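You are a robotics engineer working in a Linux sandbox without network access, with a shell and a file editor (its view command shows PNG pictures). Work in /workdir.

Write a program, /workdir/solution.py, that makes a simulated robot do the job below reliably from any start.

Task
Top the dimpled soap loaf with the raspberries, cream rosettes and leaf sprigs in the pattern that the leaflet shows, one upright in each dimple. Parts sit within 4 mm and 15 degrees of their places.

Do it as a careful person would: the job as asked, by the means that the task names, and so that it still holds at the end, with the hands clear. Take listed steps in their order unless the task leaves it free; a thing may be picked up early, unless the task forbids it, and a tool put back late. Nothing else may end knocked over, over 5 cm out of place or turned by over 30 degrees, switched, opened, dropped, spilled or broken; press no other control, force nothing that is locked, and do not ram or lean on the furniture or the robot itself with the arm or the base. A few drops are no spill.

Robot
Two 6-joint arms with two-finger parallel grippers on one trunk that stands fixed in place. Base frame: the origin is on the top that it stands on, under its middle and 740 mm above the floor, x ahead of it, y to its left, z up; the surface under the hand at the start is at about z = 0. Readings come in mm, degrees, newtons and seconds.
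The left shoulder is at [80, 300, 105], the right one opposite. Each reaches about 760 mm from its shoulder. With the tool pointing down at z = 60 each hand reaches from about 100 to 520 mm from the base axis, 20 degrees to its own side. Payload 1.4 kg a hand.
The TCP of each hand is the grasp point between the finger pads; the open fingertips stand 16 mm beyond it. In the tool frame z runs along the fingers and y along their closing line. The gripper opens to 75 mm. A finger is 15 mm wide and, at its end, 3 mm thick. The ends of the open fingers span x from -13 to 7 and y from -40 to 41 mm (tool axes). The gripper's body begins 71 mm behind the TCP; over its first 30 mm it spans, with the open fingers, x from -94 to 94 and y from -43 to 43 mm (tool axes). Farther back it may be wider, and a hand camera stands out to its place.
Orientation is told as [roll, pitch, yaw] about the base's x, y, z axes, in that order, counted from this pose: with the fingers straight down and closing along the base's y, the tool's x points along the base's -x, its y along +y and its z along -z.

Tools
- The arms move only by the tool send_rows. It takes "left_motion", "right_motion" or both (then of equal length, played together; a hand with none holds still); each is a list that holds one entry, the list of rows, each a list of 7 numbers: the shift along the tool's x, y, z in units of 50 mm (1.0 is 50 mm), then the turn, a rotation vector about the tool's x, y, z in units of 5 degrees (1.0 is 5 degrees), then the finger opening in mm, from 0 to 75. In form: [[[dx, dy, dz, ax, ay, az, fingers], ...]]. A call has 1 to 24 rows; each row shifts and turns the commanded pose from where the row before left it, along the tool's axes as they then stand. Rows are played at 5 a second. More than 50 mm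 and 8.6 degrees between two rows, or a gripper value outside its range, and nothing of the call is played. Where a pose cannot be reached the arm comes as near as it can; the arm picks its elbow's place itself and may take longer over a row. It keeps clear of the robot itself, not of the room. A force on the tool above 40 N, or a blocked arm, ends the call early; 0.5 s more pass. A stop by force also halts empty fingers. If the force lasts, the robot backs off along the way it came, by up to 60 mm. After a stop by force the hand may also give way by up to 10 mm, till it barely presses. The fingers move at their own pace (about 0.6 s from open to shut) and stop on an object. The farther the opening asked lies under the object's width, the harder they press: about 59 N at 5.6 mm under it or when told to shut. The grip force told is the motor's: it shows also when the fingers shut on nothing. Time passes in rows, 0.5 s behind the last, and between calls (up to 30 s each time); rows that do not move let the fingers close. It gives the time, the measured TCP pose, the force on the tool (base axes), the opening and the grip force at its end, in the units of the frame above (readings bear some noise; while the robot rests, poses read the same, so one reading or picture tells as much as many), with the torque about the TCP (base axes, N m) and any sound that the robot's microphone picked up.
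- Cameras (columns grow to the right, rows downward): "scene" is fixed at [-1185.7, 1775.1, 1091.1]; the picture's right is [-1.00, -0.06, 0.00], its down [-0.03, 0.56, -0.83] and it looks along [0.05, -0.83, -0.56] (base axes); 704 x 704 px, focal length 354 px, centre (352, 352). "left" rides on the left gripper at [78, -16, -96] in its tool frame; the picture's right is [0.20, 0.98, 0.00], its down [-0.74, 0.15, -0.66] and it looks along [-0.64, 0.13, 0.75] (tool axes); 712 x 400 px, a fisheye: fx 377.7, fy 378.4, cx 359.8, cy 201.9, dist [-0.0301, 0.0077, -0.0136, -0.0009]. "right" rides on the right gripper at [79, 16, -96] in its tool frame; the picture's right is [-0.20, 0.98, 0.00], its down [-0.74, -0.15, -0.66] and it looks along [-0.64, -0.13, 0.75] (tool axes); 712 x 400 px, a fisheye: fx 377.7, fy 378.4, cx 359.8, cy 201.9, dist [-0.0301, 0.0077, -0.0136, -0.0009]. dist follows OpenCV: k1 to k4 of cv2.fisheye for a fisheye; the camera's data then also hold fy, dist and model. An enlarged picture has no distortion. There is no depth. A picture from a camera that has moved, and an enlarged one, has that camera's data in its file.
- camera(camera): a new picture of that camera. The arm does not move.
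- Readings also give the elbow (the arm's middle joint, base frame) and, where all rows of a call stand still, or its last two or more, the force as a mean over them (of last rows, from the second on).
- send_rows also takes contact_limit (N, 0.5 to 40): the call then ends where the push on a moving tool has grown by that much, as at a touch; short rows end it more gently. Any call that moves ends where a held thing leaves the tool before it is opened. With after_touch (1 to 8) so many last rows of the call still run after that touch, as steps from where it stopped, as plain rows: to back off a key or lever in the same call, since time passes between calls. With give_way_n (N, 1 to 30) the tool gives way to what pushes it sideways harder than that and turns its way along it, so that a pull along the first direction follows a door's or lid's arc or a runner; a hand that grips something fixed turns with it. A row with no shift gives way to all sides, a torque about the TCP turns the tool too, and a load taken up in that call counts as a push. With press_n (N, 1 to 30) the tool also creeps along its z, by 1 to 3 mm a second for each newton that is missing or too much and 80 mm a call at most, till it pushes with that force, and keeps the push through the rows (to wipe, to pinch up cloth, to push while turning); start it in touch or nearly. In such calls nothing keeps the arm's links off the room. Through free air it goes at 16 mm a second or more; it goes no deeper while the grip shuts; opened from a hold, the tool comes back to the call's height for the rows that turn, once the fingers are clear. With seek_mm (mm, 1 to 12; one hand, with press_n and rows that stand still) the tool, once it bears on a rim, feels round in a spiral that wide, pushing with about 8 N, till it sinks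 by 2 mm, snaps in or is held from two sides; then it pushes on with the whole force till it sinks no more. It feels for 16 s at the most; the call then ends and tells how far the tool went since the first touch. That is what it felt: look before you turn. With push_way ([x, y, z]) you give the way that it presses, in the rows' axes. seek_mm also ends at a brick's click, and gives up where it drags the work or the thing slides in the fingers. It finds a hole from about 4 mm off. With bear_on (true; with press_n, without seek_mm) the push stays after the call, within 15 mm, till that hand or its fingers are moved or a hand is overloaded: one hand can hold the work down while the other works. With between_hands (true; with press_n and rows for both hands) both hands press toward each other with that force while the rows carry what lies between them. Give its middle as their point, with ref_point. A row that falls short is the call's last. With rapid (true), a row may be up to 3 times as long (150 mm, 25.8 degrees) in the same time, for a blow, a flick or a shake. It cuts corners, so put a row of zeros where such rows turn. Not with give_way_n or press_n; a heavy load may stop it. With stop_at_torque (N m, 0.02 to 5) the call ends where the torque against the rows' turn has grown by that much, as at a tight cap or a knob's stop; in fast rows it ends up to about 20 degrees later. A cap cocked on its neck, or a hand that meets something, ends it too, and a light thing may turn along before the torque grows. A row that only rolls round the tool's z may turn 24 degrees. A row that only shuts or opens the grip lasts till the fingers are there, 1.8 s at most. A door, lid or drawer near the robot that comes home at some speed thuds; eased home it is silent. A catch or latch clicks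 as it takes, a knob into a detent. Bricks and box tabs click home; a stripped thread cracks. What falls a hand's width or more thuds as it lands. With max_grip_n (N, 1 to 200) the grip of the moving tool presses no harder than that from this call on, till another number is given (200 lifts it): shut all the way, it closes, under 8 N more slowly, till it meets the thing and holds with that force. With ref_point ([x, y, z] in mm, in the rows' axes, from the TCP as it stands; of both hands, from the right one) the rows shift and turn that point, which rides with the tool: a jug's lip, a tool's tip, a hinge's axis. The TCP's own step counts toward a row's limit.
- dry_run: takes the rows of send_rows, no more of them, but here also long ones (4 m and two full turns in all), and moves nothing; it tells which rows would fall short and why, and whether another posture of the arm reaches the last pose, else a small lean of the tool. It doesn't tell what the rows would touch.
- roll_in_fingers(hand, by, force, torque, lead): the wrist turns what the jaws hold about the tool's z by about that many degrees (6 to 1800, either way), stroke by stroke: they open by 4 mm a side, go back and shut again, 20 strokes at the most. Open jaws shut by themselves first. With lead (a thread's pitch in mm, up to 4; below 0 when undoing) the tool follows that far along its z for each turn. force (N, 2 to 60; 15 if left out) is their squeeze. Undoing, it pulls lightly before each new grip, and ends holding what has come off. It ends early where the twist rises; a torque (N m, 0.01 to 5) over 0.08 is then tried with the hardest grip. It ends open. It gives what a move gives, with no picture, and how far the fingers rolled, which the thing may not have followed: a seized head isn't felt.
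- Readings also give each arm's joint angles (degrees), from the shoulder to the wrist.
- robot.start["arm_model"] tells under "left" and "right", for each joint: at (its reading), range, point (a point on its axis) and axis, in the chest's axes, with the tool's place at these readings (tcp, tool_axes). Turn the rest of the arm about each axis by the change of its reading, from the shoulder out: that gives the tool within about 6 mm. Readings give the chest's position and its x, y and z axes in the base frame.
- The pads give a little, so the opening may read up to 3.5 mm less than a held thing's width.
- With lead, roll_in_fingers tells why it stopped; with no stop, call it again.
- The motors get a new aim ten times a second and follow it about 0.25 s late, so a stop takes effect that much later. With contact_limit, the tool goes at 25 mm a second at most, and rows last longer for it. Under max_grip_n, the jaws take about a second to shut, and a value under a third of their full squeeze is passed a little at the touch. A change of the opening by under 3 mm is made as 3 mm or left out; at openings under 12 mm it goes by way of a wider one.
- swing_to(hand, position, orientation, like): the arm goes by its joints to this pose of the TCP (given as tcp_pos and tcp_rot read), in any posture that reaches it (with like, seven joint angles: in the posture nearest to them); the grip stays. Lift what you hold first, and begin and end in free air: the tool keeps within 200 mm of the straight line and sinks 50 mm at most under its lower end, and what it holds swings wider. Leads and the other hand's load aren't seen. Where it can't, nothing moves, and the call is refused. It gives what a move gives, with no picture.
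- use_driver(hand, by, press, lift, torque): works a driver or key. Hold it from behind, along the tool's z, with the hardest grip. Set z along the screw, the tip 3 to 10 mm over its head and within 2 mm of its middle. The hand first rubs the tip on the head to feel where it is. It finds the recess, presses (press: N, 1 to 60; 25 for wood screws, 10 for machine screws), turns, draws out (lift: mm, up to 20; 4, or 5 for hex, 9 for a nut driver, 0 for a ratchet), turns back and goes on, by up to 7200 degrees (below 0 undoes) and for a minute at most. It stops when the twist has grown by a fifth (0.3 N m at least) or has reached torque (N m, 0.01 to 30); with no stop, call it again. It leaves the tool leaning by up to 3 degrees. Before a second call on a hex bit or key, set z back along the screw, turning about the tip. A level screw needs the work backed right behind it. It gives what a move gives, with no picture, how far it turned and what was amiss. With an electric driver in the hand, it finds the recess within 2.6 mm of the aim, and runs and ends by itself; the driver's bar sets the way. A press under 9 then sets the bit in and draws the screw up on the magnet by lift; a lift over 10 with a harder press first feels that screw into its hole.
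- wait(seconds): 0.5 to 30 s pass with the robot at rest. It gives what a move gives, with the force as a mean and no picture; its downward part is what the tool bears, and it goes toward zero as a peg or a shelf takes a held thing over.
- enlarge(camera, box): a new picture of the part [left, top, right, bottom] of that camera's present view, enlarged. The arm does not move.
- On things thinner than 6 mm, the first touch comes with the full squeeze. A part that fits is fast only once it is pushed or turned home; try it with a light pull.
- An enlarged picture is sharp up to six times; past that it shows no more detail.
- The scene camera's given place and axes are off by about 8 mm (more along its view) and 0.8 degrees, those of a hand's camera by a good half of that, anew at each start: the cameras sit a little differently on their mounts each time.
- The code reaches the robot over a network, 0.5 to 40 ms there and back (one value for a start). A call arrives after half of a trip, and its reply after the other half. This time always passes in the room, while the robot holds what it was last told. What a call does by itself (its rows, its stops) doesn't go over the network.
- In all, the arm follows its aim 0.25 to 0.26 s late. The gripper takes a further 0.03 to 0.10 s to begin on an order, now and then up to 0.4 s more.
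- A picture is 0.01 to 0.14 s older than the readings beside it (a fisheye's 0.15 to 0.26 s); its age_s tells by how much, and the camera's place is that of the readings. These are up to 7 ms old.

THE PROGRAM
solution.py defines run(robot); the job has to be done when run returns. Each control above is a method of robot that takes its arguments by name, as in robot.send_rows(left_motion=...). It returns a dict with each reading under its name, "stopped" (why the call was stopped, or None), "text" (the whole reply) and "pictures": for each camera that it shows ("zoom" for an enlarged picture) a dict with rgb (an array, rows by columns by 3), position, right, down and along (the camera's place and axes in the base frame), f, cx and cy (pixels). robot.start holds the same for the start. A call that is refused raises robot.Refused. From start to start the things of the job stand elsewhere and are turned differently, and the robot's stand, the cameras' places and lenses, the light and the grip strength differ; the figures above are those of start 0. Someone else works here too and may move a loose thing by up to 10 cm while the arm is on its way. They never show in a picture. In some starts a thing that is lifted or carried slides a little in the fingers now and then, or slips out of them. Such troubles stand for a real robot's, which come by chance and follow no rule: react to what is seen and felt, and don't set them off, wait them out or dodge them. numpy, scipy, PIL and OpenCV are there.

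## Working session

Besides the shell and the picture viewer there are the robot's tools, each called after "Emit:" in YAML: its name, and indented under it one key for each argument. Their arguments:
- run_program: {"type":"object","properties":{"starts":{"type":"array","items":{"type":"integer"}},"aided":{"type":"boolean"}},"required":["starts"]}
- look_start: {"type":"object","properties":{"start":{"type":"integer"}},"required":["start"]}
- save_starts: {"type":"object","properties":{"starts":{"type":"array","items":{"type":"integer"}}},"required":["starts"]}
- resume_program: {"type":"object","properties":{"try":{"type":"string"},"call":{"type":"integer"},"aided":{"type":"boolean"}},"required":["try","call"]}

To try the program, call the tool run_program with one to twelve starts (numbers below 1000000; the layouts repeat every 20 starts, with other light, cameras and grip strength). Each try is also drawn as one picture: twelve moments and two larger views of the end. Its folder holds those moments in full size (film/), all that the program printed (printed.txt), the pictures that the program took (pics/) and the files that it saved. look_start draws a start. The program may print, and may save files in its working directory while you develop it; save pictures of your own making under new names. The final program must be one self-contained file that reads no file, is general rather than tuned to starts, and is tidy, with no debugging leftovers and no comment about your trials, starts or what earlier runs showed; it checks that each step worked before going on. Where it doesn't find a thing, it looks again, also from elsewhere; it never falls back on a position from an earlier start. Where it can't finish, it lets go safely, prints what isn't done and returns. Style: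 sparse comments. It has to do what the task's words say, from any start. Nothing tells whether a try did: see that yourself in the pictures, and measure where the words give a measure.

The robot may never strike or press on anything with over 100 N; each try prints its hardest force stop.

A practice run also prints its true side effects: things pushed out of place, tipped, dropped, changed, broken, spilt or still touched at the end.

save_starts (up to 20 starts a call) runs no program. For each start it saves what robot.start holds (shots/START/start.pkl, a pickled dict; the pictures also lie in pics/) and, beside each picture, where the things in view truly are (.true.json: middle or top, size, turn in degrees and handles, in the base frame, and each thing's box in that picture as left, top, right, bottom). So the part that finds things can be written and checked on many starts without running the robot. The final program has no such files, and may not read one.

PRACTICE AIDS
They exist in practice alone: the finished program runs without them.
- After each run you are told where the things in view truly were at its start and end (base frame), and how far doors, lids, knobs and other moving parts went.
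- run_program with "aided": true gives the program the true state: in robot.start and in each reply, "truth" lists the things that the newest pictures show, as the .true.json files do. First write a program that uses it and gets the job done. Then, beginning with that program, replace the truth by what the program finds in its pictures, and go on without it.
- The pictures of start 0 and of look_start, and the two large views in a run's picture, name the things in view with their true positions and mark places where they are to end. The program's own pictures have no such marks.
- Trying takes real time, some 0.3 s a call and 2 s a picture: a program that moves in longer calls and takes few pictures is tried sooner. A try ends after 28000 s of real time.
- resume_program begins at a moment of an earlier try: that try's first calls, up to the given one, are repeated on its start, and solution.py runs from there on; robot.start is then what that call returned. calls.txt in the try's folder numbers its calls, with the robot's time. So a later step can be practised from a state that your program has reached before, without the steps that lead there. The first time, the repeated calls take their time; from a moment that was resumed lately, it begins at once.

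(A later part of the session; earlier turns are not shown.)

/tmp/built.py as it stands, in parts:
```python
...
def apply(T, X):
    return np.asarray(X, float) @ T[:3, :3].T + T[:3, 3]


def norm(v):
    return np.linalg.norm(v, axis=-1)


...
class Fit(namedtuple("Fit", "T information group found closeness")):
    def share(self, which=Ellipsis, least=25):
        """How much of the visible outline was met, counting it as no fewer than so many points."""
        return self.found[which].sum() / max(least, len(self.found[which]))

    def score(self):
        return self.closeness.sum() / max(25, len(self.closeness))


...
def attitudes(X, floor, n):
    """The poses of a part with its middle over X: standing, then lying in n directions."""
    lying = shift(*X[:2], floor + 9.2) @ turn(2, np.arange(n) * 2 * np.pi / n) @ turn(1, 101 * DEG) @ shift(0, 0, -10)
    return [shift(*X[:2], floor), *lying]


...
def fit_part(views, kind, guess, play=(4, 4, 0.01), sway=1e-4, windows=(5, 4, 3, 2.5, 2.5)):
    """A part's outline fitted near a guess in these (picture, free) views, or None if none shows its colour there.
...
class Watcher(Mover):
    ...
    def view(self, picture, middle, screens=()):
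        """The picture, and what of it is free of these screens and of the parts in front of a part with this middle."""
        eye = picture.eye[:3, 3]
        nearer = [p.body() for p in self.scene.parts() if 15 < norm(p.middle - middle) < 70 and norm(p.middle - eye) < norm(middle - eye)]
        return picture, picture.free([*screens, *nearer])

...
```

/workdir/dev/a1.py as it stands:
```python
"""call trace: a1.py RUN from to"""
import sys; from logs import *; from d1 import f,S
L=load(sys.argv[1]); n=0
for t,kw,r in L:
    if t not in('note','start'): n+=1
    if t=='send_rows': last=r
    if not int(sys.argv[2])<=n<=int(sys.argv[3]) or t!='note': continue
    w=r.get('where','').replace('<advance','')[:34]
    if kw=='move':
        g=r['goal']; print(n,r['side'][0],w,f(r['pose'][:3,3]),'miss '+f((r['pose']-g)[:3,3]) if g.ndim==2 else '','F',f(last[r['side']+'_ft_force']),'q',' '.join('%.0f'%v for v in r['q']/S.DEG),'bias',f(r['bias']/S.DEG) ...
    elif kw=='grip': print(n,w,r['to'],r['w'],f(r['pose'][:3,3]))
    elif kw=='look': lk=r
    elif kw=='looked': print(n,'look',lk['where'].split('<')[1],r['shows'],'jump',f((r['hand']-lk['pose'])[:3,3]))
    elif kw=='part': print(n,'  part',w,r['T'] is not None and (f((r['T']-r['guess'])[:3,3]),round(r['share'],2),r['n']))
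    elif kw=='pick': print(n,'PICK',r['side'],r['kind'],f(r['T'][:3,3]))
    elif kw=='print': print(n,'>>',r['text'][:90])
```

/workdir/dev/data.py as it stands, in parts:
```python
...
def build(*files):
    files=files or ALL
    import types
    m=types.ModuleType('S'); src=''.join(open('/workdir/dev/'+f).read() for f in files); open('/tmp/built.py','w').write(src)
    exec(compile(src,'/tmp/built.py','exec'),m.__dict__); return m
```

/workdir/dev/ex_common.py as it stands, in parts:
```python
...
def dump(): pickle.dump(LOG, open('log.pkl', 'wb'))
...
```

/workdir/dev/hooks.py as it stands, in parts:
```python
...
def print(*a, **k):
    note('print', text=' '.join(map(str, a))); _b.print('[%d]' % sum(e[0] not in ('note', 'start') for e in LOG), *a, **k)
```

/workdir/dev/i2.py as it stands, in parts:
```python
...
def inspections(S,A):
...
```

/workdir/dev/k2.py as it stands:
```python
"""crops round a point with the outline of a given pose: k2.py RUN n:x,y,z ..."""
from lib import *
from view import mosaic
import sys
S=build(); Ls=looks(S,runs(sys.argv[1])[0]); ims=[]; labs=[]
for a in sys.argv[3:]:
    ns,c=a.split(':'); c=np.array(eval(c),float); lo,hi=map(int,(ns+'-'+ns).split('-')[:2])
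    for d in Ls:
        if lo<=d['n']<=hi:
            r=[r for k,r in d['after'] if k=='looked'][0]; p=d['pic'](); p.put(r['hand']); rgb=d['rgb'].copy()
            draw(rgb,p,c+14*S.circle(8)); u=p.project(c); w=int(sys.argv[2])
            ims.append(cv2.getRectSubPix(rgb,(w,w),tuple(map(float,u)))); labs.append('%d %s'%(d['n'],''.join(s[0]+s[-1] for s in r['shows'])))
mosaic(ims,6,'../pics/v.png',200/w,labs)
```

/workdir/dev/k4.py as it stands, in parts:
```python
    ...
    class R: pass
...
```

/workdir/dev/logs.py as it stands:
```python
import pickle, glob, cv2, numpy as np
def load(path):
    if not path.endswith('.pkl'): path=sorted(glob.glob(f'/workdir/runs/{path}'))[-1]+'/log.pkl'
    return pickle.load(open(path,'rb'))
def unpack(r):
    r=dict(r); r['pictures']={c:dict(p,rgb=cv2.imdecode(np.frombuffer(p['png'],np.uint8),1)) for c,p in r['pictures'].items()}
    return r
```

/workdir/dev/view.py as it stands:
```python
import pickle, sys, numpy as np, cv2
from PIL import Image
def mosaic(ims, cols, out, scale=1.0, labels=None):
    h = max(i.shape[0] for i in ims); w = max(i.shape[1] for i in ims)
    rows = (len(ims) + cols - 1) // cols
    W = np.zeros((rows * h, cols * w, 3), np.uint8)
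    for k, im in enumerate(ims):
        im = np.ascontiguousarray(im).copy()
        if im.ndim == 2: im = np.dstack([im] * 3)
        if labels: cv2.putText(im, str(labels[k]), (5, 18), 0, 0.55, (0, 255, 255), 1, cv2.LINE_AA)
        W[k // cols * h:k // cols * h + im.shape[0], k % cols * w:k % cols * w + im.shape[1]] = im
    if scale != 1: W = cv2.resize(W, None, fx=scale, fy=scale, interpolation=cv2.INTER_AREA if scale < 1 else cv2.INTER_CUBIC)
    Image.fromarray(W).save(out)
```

```bash
cd /workdir/dev; python k2.py 019_start65 110 566-698:425,-142,85; python a1.py ../runs/019_start65 564 578 | cut -c1-200
```

```text
564 r pick (629.7 -289.4 40.2) miss ( 0.1  0.1 -1.1) F ( 7.9  0.7  2.3) q 2 55 28 71 1 -0 bias (-0.1 -1.1  2.1 -1.1  0.1 -0.0)
565 r travel<carry<place (432.4 -139.3 119.3)  F ( 1.7  0.3  0.7) q 23 24 59 86 -11 -40 bias (-0.0 -0.9  2.0 -0.9  0.1  0.0)
566 look carry ['loaf'] jump ( 0.6  0.1 -0.8)
567 r reach<place (433.9 -139.0 96.6) miss ( 2.1  1.0  0.4) F ( 1.2  1.3  1.2) q 23 23 65 80 -11 -40 bias (-0.0 -0.7  1.8 -0.8  0.1  0.0)
568 r reach<place (433.1 -139.6 96.6) miss ( 1.3  0.4  0.4) F ( 3.9  1.4  1.1) q 23 23 66 79 -11 -40 bias (-0.0 -0.7  1.7 -0.8  0.1  0.0)
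569 look place ['loaf'] jump ( 0.4  0.3 -0.2)
569   part best_fit<check_grip<place ('( 0.0  0.1  0.1)', np.float64(0.89), 45)
569   part best_fit<check_grip<place ('( 0.0  0.0  0.0)', np.float64(0.31), 49)
569   part best_fit<check_grip<place ('( 0.0 -0.0  0.0)', np.float64(0.37), 54)
569   part best_fit<check_grip<place ('(-0.0 -0.1 -0.1)', np.float64(0.31), 42)
569   part best_fit<check_grip<place ('(-0.0 -0.0 -0.0)', np.float64(0.32), 40)
570 r reach<lower<place (431.8 -141.6 89.0) miss ( 1.0  0.5 -0.4) F ( 1.1  0.9  1.0) q 23 23 68 78 -11 -40 bias ( 0.0 -0.6  1.5 -0.8  0.2  0.1)
571 r reach<lower<place (431.3 -141.8 89.1) miss ( 0.5  0.3 -0.3) F ( 0.2  0.7 -0.4) q 23 22 68 78 -11 -40 bias ( 0.0 -0.5  1.5 -0.8  0.3  0.1)
572 r lower<place (431.6 -141.5 86.2) miss ( 0.3 -0.3  0.5) F ( 1.3  0.9 -0.2) q 23 22 69 77 -11 -40 bias ( 0.0 -0.5  1.5 -0.8  0.3  0.1)
573 r reach<lower<place (434.8 -136.1 86.7) miss ( 1.8  1.5  2.5) F ( 3.6  0.9  1.9) q 23 23 68 76 -11 -39 bias ( 0.1 -0.6  1.3 -0.8  0.2  0.2)
574 r reach<lower<place (434.7 -136.7 85.6) miss ( 1.7  0.9  1.4) F (-1.4 -0.2  0.7) q 23 23 68 77 -11 -40 bias ( 0.0 -0.5  1.2 -0.9  0.2  0.2)
575 place 26.8 27.0 (434.2 -136.8 85.2)
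576 r place (433.4 -137.1 116.1) miss (-0.8 -0.3 -1.1) F ( 0.5  0.7  0.1) q 23 23 60 84 -11 -40 bias ( 0.0 -0.5  1.2 -0.8  0.2  0.2)
577 look place ['loaf'] jump (-0.5  0.3  1.1)
577   part locate<place ('(-1.3 -1.2 -0.0)', np.float64(0.59), 87)
578 r survey<picture_dimples<inspect (334.3 -127.4 129.7)  F ( 0.8  0.3 -0.3) q 40 10 75 98 -1 -101 bias ( 0.2 -0.5  1.2 -0.8  0.2  0.3)
```

View /workdir/pics/v.png

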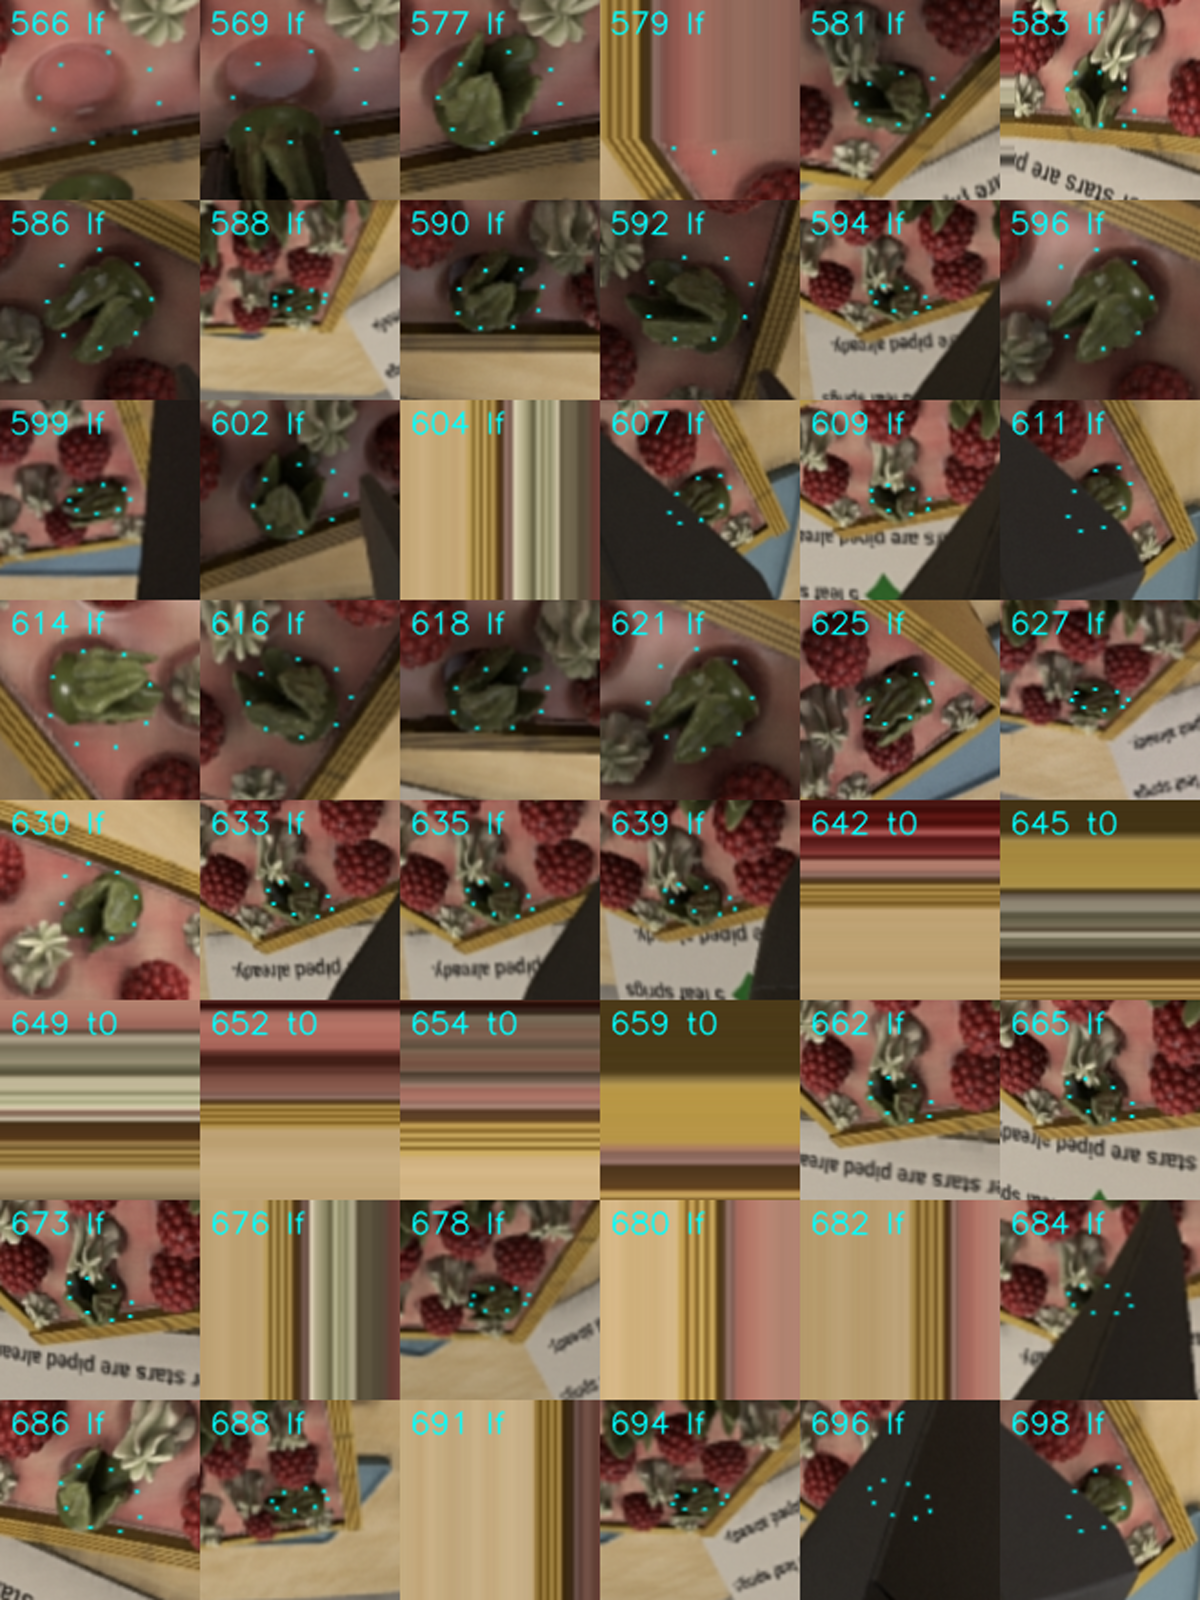

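```bash
cd /workdir/dev; cat p5_parts.py; sed -n 1,140p p3_track.py; cat lib.py
```

```text
# ---------------------------------------------------------------- the toppings

RASPBERRY, ROSETTE, LEAF = range(3)
NAMES = "raspberry", "cream rosette", "leaf sprig"
# Radius against height, and how far a part's outline strays from that at its foot and at its top.
PROFILES = (np.array([[8.8, 0], [9.8, 1.2], [10.4, 7], [9.4, 12], [6.2, 16.2], [2.5, 18.8]]),
            np.array([[6.6, 0], [9.8, 1.7], [10.1, 4.6], [7, 17.5], [2, 20]]),
            np.array([[8.5, 0], [9.6, 2.1], [9.8, 14], [8.8, 22], [7.2, 24.3]]))
RAGGEDNESS = (0.9, 0.7), (0.9, 1.4), (0.55, 1.9)
SHAPES = [np.concatenate([circle(20) * r + z * UP for r, z in profile]) for profile in PROFILES]
HEIGHTS = 20, 21.5, 26


def likeness(tone):
    """How far tones lie within the range of each kind's."""
    red, yellow, rough = tone @ RED, tone @ YELLOW, 0.2 * (tone @ ROUGH - 0.5)
    green = yellow - 0.6 * red - 0.275
    return np.array([np.min([rough, red - 0.6, 1.3 - red, 0.3 - yellow], 0),
                     np.min([rough, red + 0.1, 0.2 - red, yellow - red / 2 - 0.08, -green], 0),
                     np.min([rough, red + 0.22, 0.2 - red, green], 0)])


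def core_tone(picture, free, T):
    """The colour in the middle of a part, if that is in sight."""
    uv = picture.project(apply(T, np.concatenate([5.5 * circle(9) + z * UP for z in (5, 9, 13)])))
    seen = sample(free, uv) > 1
    return np.median(sample(picture.tone, uv)[seen], 0) if seen.sum() > 8 else None


def could_be(kind, tone):
    return tone is not None and likeness(tone)[kind] > -0.06


def attitudes(X, floor, n):
    """The poses of a part with its middle over X: standing, then lying in n directions."""
    lying = shift(*X[:2], floor + 9.2) @ turn(2, np.arange(n) * 2 * np.pi / n) @ turn(1, 101 * DEG) @ shift(0, 0, -10)
    return [shift(*X[:2], floor), *lying]


def upright(T):
    return T[2, 2] > 0.9


def part_outline(picture, kind, tone, T, window):
    basis = np.array([RED, YELLOW, 0.25 * LIGHT, 0.25 * ROUGH])
    points, along, inward = silhouette(SHAPES[kind], (inv(T) @ picture.eye)[:3, 3], 1.2)
    behind = sample(picture.tone, picture.project(apply(T, points - (window + 1) * inward)))
    contrast = (tone - behind) @ basis.T
    contrast[:, 3] = np.maximum(contrast[:, 3], 0) * (norm(contrast[:, :2]) < 0.2)
    mix = 2 * contrast / np.maximum(norm(contrast), 0.2)[:, None] ** 2 @ basis
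    stray = np.interp(-inward[:, 2:], (-0.3, 0.3), RAGGEDNESS[kind]) ** (2.5 / window)
    return Outline(points, along, inward * stray, mix, np.zeros(len(points)), np.zeros(len(points), int))


def fit_part(views, kind, guess, play=(4, 4, 0.01), sway=1e-4, windows=(5, 4, 3, 2.5, 2.5)):
    """A part's outline fitted near a guess in these (picture, free) views, or None if none shows its colour there.

    play and sway: how far the guess may be off along each axis, and in tilt.
    """
    spread = np.r_[play, sway, sway, 1e-4 if upright(guess) else 0.15]
    tones = [core_tone(*view, guess) for view in views]
    views = [(picture, free, partial(part_outline, picture, kind, tone))
             for (picture, free), tone in zip(views, tones) if could_be(kind, tone)]
    if views:
        return fit_outline(views, guess, shift(*apply(guess, 9 * UP)), spread, windows)
    return None


def centre_on(view, kind, X, floor):
    """Roughly the middle of the part that a view shows near X."""
    fit = fit_part([view], kind, shift(*X[:2], floor), (6, 6, 0.01), windows=(8, 6, 4))
    return X if fit is None else apply(fit.T, 10 * UP)


def best_fit(views, kind, guesses, play, penalties):
    """The closest of the fits from these guesses, or None."""
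    fits = [fit_part(views, kind, guess, play) for guess in guesses]
    return fits[np.argmax(np.array([-1 if fit is None else fit.score() for fit in fits]) - penalties)]


def grain(picture, rings):
    """How much the brightness changes from point to point along these rings, at each place."""
    light = sample(picture.tone, picture.project(rings)) @ LIGHT
    return np.abs(light - np.roll(light, 1, 1)).mean(0)


def on_its_head(picture, kind, T):
    """Whether a sprig that seems to stand shows its smooth foot on top."""
    return kind == LEAF and grain(picture, apply(T, [r * circle(32) + 24 * UP for r in (4, 5.5)])).mean() < 0.035


def leafiness(picture, free, T):
    """Above 0 if a lying sprig is rougher at the end that is taken for its top; its outline is alike at both."""
    eye = (inv(T) @ picture.eye)[:3, 3]
    points, _, inward = silhouette(SHAPES[LEAF], eye, 0.8)
    rings = apply(T, [points + depth * inward for depth in (2, 4)])
    steps, seen = grain(picture, rings) + 0.005, sample(free, picture.project(rings)).min(0) > 1
    end = inward[:, 2] / norm(unit(eye - 12 * UP)[:2])
    top, foot = steps[seen & (end < -0.75)], steps[seen & (end > 0.75)]
    return np.log(top.mean() / foot.mean()) if min(len(top), len(foot)) > 5 else 0


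def spot_parts(picture, free, floor):
    """The kind and the middle of each patch that has a part's tones and size."""
    cell = 1.5
    xs, ys = (np.arange(c - 420, c + 420, cell) for c in picture.eye[:2, 3])
    X = grid(xs, ys, [floor + 10]).reshape(len(xs), len(ys), 3)
    uv = picture.project(X)
    seen = (sample(free, uv) > 1) & (unit(picture.eye[:3, 3] - X)[..., 2] > 0.5)
    plans = np.float32(np.clip(likeness(sample(picture.tone, uv)) / 0.06 + 0.5, 0, 1) * seen)
    r = norm(grid(np.arange(-14, 15), np.arange(-14, 15), [0])).reshape(29, 29) * cell
    disc, ring = r < 9, (r > 14) & (r < 20)
    scores = np.array([cv2.filter2D(plan, -1, disc / disc.sum() - ring / ring.sum()) for plan in plans])
    peaks = (scores == ndimage.maximum_filter(scores, (5, 13, 13))) & (scores > 0.6)
    return [(int(kind), X[i, j]) for kind, i, j in np.argwhere(peaks)]


# ---------------------------------------------------------------- the leaflet

CARD_SCALE, CARD_SLOPE = 1.19, 63 * DEG
CARD_FIELD = turn(0, CARD_SLOPE) @ shift(0, 175, 0)
CARD = np.array([(x, y, z) for x in (-210, 210) for y, z in ((0, 0), (135, 265), (193, 0))], float)


def symbol(tone, field):
    if tone @ RED > 0.6:
        return RASPBERRY
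    if tone @ RED < -0.25:
        return LEAF
    if abs(tone @ PINK) < 0.12 and (tone - field)[1] > 0.05:
        return ROSETTE
    return None


def read_leaflet(picture):
    """The card's stand and the kind shown for each dimple; if it is only partly seen, a point on it."""
    free = picture.free()
    pink = cv2.morphologyEx(np.uint8((picture.tone @ PINK > 0.13) & (picture.tone @ YELLOW < 0.3) & (free > 1)), cv2.MORPH_OPEN, np.ones((3, 3)))
    green = (picture.tone @ RED < -0.4) & (picture.tone @ YELLOW > 0.2)
    glimpse = None
    for contour in cv2.findContours(pink, cv2.RETR_EXTERNAL, cv2.CHAIN_APPROX_NONE)[0]:
        inside = cv2.fillConvexPoly(np.zeros_like(pink), cv2.convexHull(contour), 1) > 0
        if inside.sum() < 1500 or green[inside].mean() < 0.015:
            continue
        rays = picture.camera.rays(contour[:, 0])
        facing = pose(Rotation.align_vectors([rays.mean(0)], [UP])[0].as_matrix())
        rays = apply(inv(facing), rays)
        glimpse = apply(picture.eye @ facing, UP * min(500, 378 * np.sqrt(30000 / inside.sum())))
        hull = cv2.convexHull(np.float32(rays[:, :2] / rays[:, 2:] * 1000))
        corners = cv2.approxPolyDP(hull, 0.02 * cv2.arcLength(hull, True), True)[:, 0] / 1000
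        if len(corners) != 4:
            continue
        field = np.array([(-1, 1, 0), (1, 1, 0), (1, -1, 0), (-1, -1, 0)]) * np.r_[INNER, 0] * CARD_SCALE
        for k in range(4):
            ordered = np.roll(np.float64(corners), k, 0)
            _, rotation, place = cv2.solvePnP(field, ordered, np.eye(3), None, flags=cv2.SOLVEPNP_SQPNP)
            T = picture.eye @ facing @ twist(np.r_[place.ravel(), rotation.ravel()])
            if abs(np.arcsin(T[2, 1]) - CARD_SLOPE) > 15 * DEG or abs(T[2, 3] - CARD_FIELD[2, 3]) > 40:
                continue
            spots = picture.project(apply(T, (DIMPLES[:, None] * (1, 1, 0) + 3.5 * circle(8)) * CARD_SCALE))
            tones = np.median(sample(picture.tone, spots), 1)
            pattern = [symbol(tone, np.median(picture.tone[inside], 0)) for tone in tones]
            if None not in pattern and sample(free, spots).min() > 0:
                def misses(x):
                    X = apply(inv(picture.eye @ facing) @ flat(x) @ CARD_FIELD, field)
                    return (X[:, :2] / X[:, 2:] - ordered).ravel()

                stand = flat(least_squares(misses, stand_of(T @ inv(CARD_FIELD))).x)
                return stand, pattern, T[:3, 3]
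    return None, None, glimpse


# Weights on a picture's tones: log red, green and blue, and roughness.
RED, YELLOW, PINK = np.float32([[1, -1, 0, 0], [0, 1, -1, 0], [1, -1.35, 0.35, 0]])
GREEN, LIGHT, ROUGH = np.float32([[0, 1, 0, 0], [1 / 3, 1 / 3, 1 / 3, 0], [0, 0, 0, 1]])


def roughness(light):
    """From 0 on smooth ground to 1 on things that are full of edges."""
    edges = np.clip(np.hypot(*np.gradient(cv2.GaussianBlur(light, (0, 0), 0.7))) / 0.04 - 0.4, 0, 1)
    wide, wider = (cv2.getStructuringElement(cv2.MORPH_ELLIPSE, (n, n)) for n in (13, 17))
    return cv2.erode(cv2.dilate(edges, wide), wider)


class Picture:
    def __init__(self, camera, rgb, opening, hand_pose):
        self.camera, self.opening = camera, opening
        colour = np.log(cv2.GaussianBlur(np.float32(rgb), (0, 0), 0.7) + 6) - camera.cast
        self.tone = np.dstack([colour, roughness(colour.mean(2))])
        self.blind = camera.blind(opening)
        self.put(hand_pose)

    def put(self, hand_pose):
        self.hand, self.eye = hand_pose, hand_pose @ self.camera.mount
        self.view = inv(self.eye)

    def project(self, X):
        return self.camera.project(apply(self.view, X))

    def hit(self, uv, z):
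        """Where the pixels' rays meet the height z."""
        rays = self.camera.rays(uv) @ self.eye[:3, :3].T
        return self.eye[:3, 3] + rays * (self.eye[2, 3] - z) / np.maximum(-rays[..., 2:], 1e-3)

    def free(self, bodies=()):
        """Each pixel's distance from what the hand and these convex bodies hide."""
        mask = self.blind.copy()
        for X in bodies:
            self.camera.paint(mask, apply(self.view, X))
        return cv2.distanceTransform(1 - mask, cv2.DIST_L2, 3)


# ---------------------------------------------------------------- fitting outlines to pictures

Outline = namedtuple("Outline", "points along inward mix blur group")


class Fit(namedtuple("Fit", "T information group found closeness")):
    def share(self, which=Ellipsis, least=25):
        """How much of the visible outline was met, counting it as no fewer than so many points."""
        return self.found[which].sum() / max(least, len(self.found[which]))

    def score(self):
        return self.closeness.sum() / max(25, len(self.closeness))


def find_edges(picture, free, T, outline, window):
    """Looks across each visible outline point for the step of its colour mix."""
    uv = picture.project(apply(T, outline.points))
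    along = unit(picture.project(apply(T, outline.points + outline.along)) - uv)
    normal = along[:, ::-1] * (1, -1)
    scale = ((picture.project(apply(T, outline.points + outline.inward)) - uv) * normal).sum(1)
    normal, scale = normal * np.sign(scale)[:, None], np.abs(scale)
    seen = np.flatnonzero((sample(free, uv) > 4) & (scale > 0.35) & (scale < 30))
    if len(seen) == 0:
        return seen, uv[seen], normal[seen], scale[seen], scale[seen]
    uv, along, normal = uv[seen], along[seen], normal[seen]
    reach = np.clip(window * scale[seen], 1.5, 45)[:, None]
    step = 0.5 * max(1, window / 3)
    offsets = step * np.arange(-int(reach.max() / step) - 8, int(reach.max() / step) + 9)
    lines = uv[:, None] + offsets[:, None] * normal[:, None]
    tones = sum(sample(picture.tone, lines + k * along[:, None]) for k in (-1.5, 0, 1.5)) / 3
    slope = ndimage.gaussian_filter1d((tones @ outline.mix[seen, :, None])[..., 0], 2, order=1) * 5
    peak = (slope >= np.roll(slope, 1, 1)) & (slope >= np.roll(slope, -1, 1))
    merit = slope * np.exp(-0.5 * (offsets / reach) ** 2) * (peak & (np.abs(offsets) <= reach) & (sample(free, lines) > 3))
    rows, best = np.arange(len(seen)), np.clip(merit.argmax(1), 1, len(offsets) - 2)
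    a, b, c = (slope[rows, best + k] for k in (-1, 0, 1))
    at = offsets[best] + step * np.clip(0.5 * (a - c) / (a - 2 * b + c - 1e-9), -1, 1)
    at -= outline.blur[seen]
    weight = np.clip(b, 0, 1) * (merit[rows, best] > 0.15)
    return seen, uv + at[:, None] * normal, normal, weight, reach[:, 0]


def fit_outline(views, start, pivot, spread, windows):
    """Moves a model from its starting pose till its outline lies on the edges in the pictures.

    views: (picture, free, outline_for(pose, window)); spread: the expected error about the pivot's axes.
    """
    x, prior = np.zeros(6), np.diag(1 / np.square(spread))
    rest = inv(pivot) @ start

    def misses(x):
        T = pivot @ twist(x) @ rest
        return np.concatenate([((p.project(apply(T, X)) - uv) * n).sum(1) for p, X, uv, n in edges])

    for window in windows:
        T, edges, extras = pivot @ twist(x) @ rest, [], []
        for picture, free, outline_for in views:
            outline = outline_for(T, window)
            seen, uv, normal, weight, reach = find_edges(picture, free, T, outline, window)
            edges.append((picture, outline.points[seen], uv, normal))
            extras.append((weight, np.maximum(reach / 3, 0.8), outline.group[seen]))
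        weight, tolerance, group = map(np.concatenate, zip(*extras))
        for _ in range(3):
            r = misses(x)
            J = np.transpose([(misses(x + d) - r) / 1e-4 for d in np.eye(6) * 1e-4])
            WJ = J.T * weight / (1 + (r / tolerance) ** 2) ** 2 / tolerance ** 2 / 2
            x = x - np.linalg.solve(WJ @ J + prior, WJ @ r + prior @ x)
    r = np.abs(misses(x)) / tolerance
    return Fit(pivot @ twist(x) @ rest, WJ @ J, group, (r < 1.8) & (weight > 0.25), weight / (1 + r * r))


def silhouette(V, eye, spacing):
    """Points, tangents and inward ways along the outline of the convex body with corners V."""
    ahead = unit(V.mean(0) - eye)
    across = unit(np.cross(ahead, (0.3, 0.9, 0.1)))
    xy = (V - eye) @ np.c_[across, np.cross(ahead, across)] / ((V - eye) @ ahead)[:, None]
    ring = V[cv2.convexHull(np.float32(xy * 100), returnPoints=False)[:, 0]]
    ring = np.r_[ring, ring[:1]]
    run = np.r_[0, np.cumsum(norm(np.diff(ring, axis=0)))]
    at = np.arange(spacing / 2, run[-1], spacing)
    points = np.transpose([np.interp(at, run, column) for column in ring.T])
    along = unit(np.diff(ring, axis=0))[np.searchsorted(run, at) - 1]
    return points, along, unit(np.cross(points - eye, along))


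def finger_outline(picture, T, window):
    pieces, eye = [], (inv(T) @ picture.eye)[:3, 3]
    for V in finger_corners(picture.opening):
        for k, spacing in enumerate((1.2, 4)):
            points, along, inward = silhouette(V[k:k + 2].reshape(-1, 3), eye, spacing)
            keep = (np.abs(along[:, 2]) > 0.1) | (points[:, 2] > -1)
            pieces.append((points[keep], along[keep], inward[keep]))
    points, along, inward = map(np.concatenate, zip(*pieces))
    return Outline(points, along, inward, np.tile(-3 * LIGHT, (len(points), 1)), np.full(len(points), 0.7), np.zeros(len(points), int))


def fit_fingers(pictures):
    """Where the fingers truly stand in the frame that the camera's given place refers to."""
    views = []
from logs import *
from data import build, start_pose
import copy, os
np.set_printoptions(precision=1,suppress=True,linewidth=190,floatmode='fixed',sign=' ')
def looks(S, path):
    """every picture of a run as a dict with a lazily built Picture"""
    L=load(path+'/log.pkl'); start=unpack(L[0][2]); n=0; out=[]; known={}
    cams={s:S.Camera(start['pictures'][s],start_pose(S,start,s)) for s in('left','right')}
    for i,(t,kw,r) in enumerate(L):
        if t not in('note','start'): n+=1
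        if t in('camera','start'):
            for x in r.get('truth') or []:
                if x['size'][0]>60: known[x['name']]=x
        if t=='note' and kw=='look':
            d=dict(r,n=n,i=i,reply=L[i-1][2],truth=L[i-1][2].get('truth'),known=dict(known),run=os.path.basename(path),start=start,after=[])
            def pic(d=d):
                c=copy.copy(cams[d['side']]); c.mount=d['mount']; c.cast=d['cast']
                d['rgb']=unpack(d['reply'])['pictures'][d['side']]['rgb']
                return S.Picture(c,d['rgb'],d['w'],d['pose'])
            d['pic']=pic; out.append(d)
        elif t=='note' and out: out[-1]['after'].append((kw,r))
    for d in out:
        for k,v in known.items(): d['known'].setdefault(k,v)
    return out
def runs(*pats): return [p for pat in pats for p in sorted(glob.glob('/workdir/runs/'+pat))]
def draw(rgb,pic,X,col=(0,255,255)):
    for u in pic.project(X): cv2.circle(rgb,tuple(np.round(u*16).astype(int)),8,col,-1,cv2.LINE_AA,4)
```

```bash
cd /workdir/dev; cat i2.py; cat i3.py | head -50; du -sh ../runs; ls ../runs | cut -c1-3 | uniq -c; df -h /workdir | tail -1
```

```text
"""rebuilds the inspections' views -> generator of (case, job, pictures, part)"""
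from k4 import *
import pickle
def inspections(S,A):
    for run in sorted({c['run'] for c in A}):
        D={d['i']-1:d for d in looks(S,'/workdir/runs/'+run)}; job=None
        for k in sorted({c['k'] for c in A if c['run']==run}):
            B=[c for c in A if c['run']==run and c['k']==k]; P=[]
            for i,H in B[0]['pics']:
                job,hand,p=state(S,D[i],job); p.put(H); p.d=D[i]; P.append(p)
            job.scene.loaf.T=B[0]['loaf']
            for c in B: yield c,job,P,S.Part(c['kind'],job.scene.seat(c['dimple']),dimple=c['dimple'])
if __name__=='__main__':
    S=build(); A=[c for c in pickle.load(open('/tmp/insp.pkl','rb')) if not np.isfinite(c['value']) and 0<=c['tilt']<3]
    rows=[]
    for c,job,P,part in inspections(S,A):
        views=[job.view(p,part.middle) for p in P if S.norm(p.eye[:3,3]-part.middle)<260]
        fit=S.fit_part(views,part.kind,part.T,(3,3,2),0.2,(4,3,2.5,2.5,2.5))
        out=[]; tiles=[]
        for v in views:
            f=S.fit_part([v],part.kind,fit.T,(.01,.01,.01),1e-4,(2.5,)) if fit else None
            out.append('-' if f is None else '%.2f/%d'%(f.share(),len(f.found)))
            if f is not None and len(tiles)<7:
                rgb=v[0].d['rgb'].copy(); u=v[0].project(part.middle); 
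                M=np.float32([[2,0,70-2*u[0]],[0,2,70-2*u[1]]]); t=S.cv2.warpAffine(rgb,M,(140,140),flags=S.cv2.INTER_CUBIC)
                pts=S.silhouette(S.SHAPES[part.kind],(S.inv(fit.T)@v[0].eye)[:3,3],2.5)[0]; uv=v[0].project(S.apply(fit.T,pts))
                for q,fr in zip(uv,S.sample(v[1],uv)): 
                    if fr>4: S.cv2.circle(t,tuple(np.round(2*(q-u)+70).astype(int)),1,(0,255,255),-1)
                tiles.append(t)
        rows.append(np.hstack(tiles+[np.zeros((140,140,3),np.uint8)]*(7-len(tiles))))
        print(c['run'][-2:],c['n'],'RWL'[c['kind']],c['dimple'],fit and '%.2f'%fit.share(),' '.join(out))
    S.cv2.imwrite('../pics/v.png',np.vstack(rows)[...,::-1])
from i2 import *
S=build(); A=pickle.load(open('/tmp/insp.pkl','rb')); R=[]
for c,job,P,part in inspections(S,A):
    views=[job.view(p,part.middle) for p in P if S.norm(p.eye[:3,3]-part.middle)<260]
    fit=S.fit_part(views,part.kind,part.T,(3,3,2),0.2,(4,3,2.5,2.5,2.5))
    if fit is None: R.append(dict(c,share=0,off=np.zeros(3),up=np.zeros(3),score=0,nv=0)); continue
    R.append(dict(c,share=fit.share(),score=fit.score(),off=S.apply(fit.T,10*S.UP)-part.middle,up=fit.T[:3,2],nv=len(views),foot=fit.T[:3,3]-part.T[:3,3]))
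pickle.dump(R,open('/tmp/insp2.pkl','wb'))
14G	../runs
      1 002
      1 003
      4 004
      1 005
      4 006
      2 007
      2 008
      8 009
      4 010
      2 011
      4 012
     12 013
     12 014
      6 015
      3 016
     12 017
     12 018
     12 019
/dev/vda        252G   21G   61G  26% /
```

```bash
cd /workdir/dev; python i1.py '017*' '018*' '019*' > /tmp/i1.txt; python - <<'E'
import pickle, collections
A=pickle.load(open('/tmp/insp.pkl','rb'))
print(len(A), collections.Counter((c['kind'], 'unk' if c['tilt']<0 else 'ok' if c['tilt']<3 else 'perch' if c['tilt']<40 else 'lying') for c in A))
print([(c['run'],c['n'],c['kind'],c['dimple'],c['tilt'],round(c['value'],1)) for c in A if c['tilt']>=40])
E
cat > i4.py <<'E'
from i2 import *
import time
S=build(); A=pickle.load(open('/tmp/insp.pkl','rb')); R=[]
A=[c for c in A if c['run'][:3] in sys.argv[1:]]
for c,job,P,part in inspections(S,A):
    views=[job.view(p,part.middle) for p in P if S.norm(p.eye[:3,3]-part.middle)<260]
    t0=time.time()
    fit=S.fit_part(views,part.kind,part.T,(3,3,2),0.2,(4,3,2.5,2.5,2.5))
    if fit is None: continue
    ly=[S.fit_part(views,part.kind,T,(4,4,3)) for T in S.attitudes(part.middle,S.SOAP_Z-2,8)[1:]]
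    R.append(dict(c,share=fit.share(),score=fit.score(),off=S.apply(fit.T,10*S.UP)-part.middle,up=fit.T[:3,2],nv=len(views),ly=[(f.score(),f.share(),S.apply(f.T,10*S.UP)-part.middle) if f else (0,0,0) for f in ly],dt=time.time()-t0))
pickle.dump(R,open('/tmp/insp4_%s.pkl'%sys.argv[1],'wb'))
E
(timeout 550 python i4.py 019 & timeout 550 python i4.py 018; wait); ls -la /tmp/insp4*
```

```text
1005 Counter({(0, 'ok'): 359, (1, 'ok'): 260, (2, 'ok'): 149, (2, 'unk'): 88, (0, 'perch'): 56, (1, 'perch'): 54, (2, 'perch'): 18, (0, 'unk'): 9, (2, 'lying'): 8, (1, 'unk'): 4})
[('017_start33', 643, 2, 13, 180, np.float64(2.6)), ('017_start33', 681, 2, 13, 180, inf), ('017_start33', 857, 2, 13, 180, np.float64(1.3)), ('017_start33', 877, 2, 13, 180, np.float64(1.6)), ('017_start33', 914, 2, 13, 180, inf), ('017_start33', 924, 2, 13, 180, inf), ('017_start33', 974, 2, 13, 180, np.float64(4.0)), ('017_start33', 986, 2, 13, 180, np.float64(3.2))]Traceback (most recent call last):
  File "/workdir/dev/i4.py", line 4, in <module>
    A=[c for c in A if c['run'][:3] in sys.argv[1:]]
                                       ^^^
NameError: name 'sys' is not defined. Did you forget to import 'sys'?
Traceback (most recent call last):
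  File "/workdir/dev/i4.py", line 4, in <module>
    A=[c for c in A if c['run'][:3] in sys.argv[1:]]
                                       ^^^
NameError: name 'sys' is not defined. Did you forget to import 'sys'?
ls: cannot access '/tmp/insp4*': No such file or directory
```

```bash
cd /workdir/dev; sed -i 's/^import time/import time,sys/' i4.py; (timeout 570 python i4.py 019 & timeout 570 python i4.py 018; wait); ls -la /tmp/insp4*
```

```text
-rw-r--r-- 1 agent agent 455007 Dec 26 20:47 /tmp/insp4_018.pkl
-rw-r--r-- 1 agent agent 308384 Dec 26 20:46 /tmp/insp4_019.pkl
```

```bash
cd /workdir/dev; python - <<'E'
import pickle, numpy as np
np.set_printoptions(precision=2,suppress=True,linewidth=190)
R=pickle.load(open('/tmp/insp4_018.pkl','rb'))+pickle.load(open('/tmp/insp4_019.pkl','rb'))
print(np.mean([c['dt'] for c in R]))
for c in R: c['d']=c['score']-max(l[0] for l in c['ly'])
for kind in range(3):
  for single in (0,1):
    B=[c for c in R if c['kind']==kind and c['single']==single and c['tilt']<3 and not(c['run']=='019_start65' and c['dimple']==13)]
    print('RWL'[kind],single,len(B),'diff',np.percentile([c['d'] for c in B],[0,2,10,50,90]),'score',np.percentile([c['score'] for c in B],[0,2,10,50,90]),'share',np.percentile([c['share'] for c in B],[0,2,10,50,90]))
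for c in R:
    if c['run']=='019_start65' and c['dimple']==13: print(c['n'],c['score'],c['share'],c['off'],c['up'],[round(float(l[0]),2) for l in c['ly']])
for c in sorted([c for c in R if c['tilt']<3],key=lambda c:c['d'])[:12]: print(c['run'],c['n'],'RWL'[c['kind']],c['dimple'],c['single'],c['nv'],'%.2f %.2f %.2f'%(c['d'],c['score'],c['share']),c['tilt'])
E
```

```text
0.5649065595975074
R 0 230 diff [-0.02 -0.    0.01  0.05  0.09] score [0.47 0.49 0.53 0.58 0.65] share [0.76 0.77 0.82 0.88 0.94]
R 1 1 diff [0.07 0.07 0.07 0.07 0.07] score [0.64 0.64 0.64 0.64 0.64] share [0.91 0.91 0.91 0.91 0.91]
W 0 173 diff [0.04 0.07 0.1  0.13 0.17] score [0.48 0.54 0.56 0.62 0.68] share [0.85 0.86 0.88 0.93 0.96]
W 1 1 diff [0.12 0.12 0.12 0.12 0.12] score [0.58 0.58 0.58 0.58 0.58] share [0.9 0.9 0.9 0.9 0.9]
L 0 139 diff [0.07 0.11 0.14 0.22 0.27] score [0.53 0.54 0.56 0.61 0.65] share [0.81 0.82 0.86 0.91 0.94]
L 1 5 diff [0.18 0.18 0.18 0.19 0.26] score [0.55 0.55 0.56 0.61 0.63] share [0.88 0.89 0.89 0.92 0.94]
602 0.4013816178737112 0.6209386281588448 [-0.78 -0.03  1.34] [0.03 0.06 1.  ] [0.32, 0.42, 0.28, 0.29, 0.3, 0.48, 0.29, 0.27]
621 0.4589457189744178 0.7223880597014926 [-0.92 -0.37 -0.09] [ 0.07 -0.02  1.  ] [0.29, 0.36, 0.29, 0.33, 0.33, 0.44, 0.3, 0.24]
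019_start65 602 L 13 False 8 -0.08 0.40 0.62 -1
019_start68 540 R 6 False 6 -0.02 0.60 0.92 0
018_start41 663 R 8 False 10 -0.02 0.51 0.77 0
019_start64 582 R 6 False 9 -0.01 0.52 0.85 0
018_start41 663 R 4 False 7 -0.01 0.50 0.83 0
018_start48 697 R 4 False 8 -0.00 0.47 0.79 0
019_start71 671 R 12 False 6 -0.00 0.60 0.93 0
019_start61 567 R 14 False 7 -0.00 0.54 0.82 0
019_start67 560 R 17 False 7 -0.00 0.55 0.88 0
019_start65 602 R 12 False 6 0.00 0.60 0.89 0
019_start69 572 R 6 False 10 0.00 0.59 0.87 0
018_start52 681 R 6 False 6 0.00 0.61 0.91 0
```

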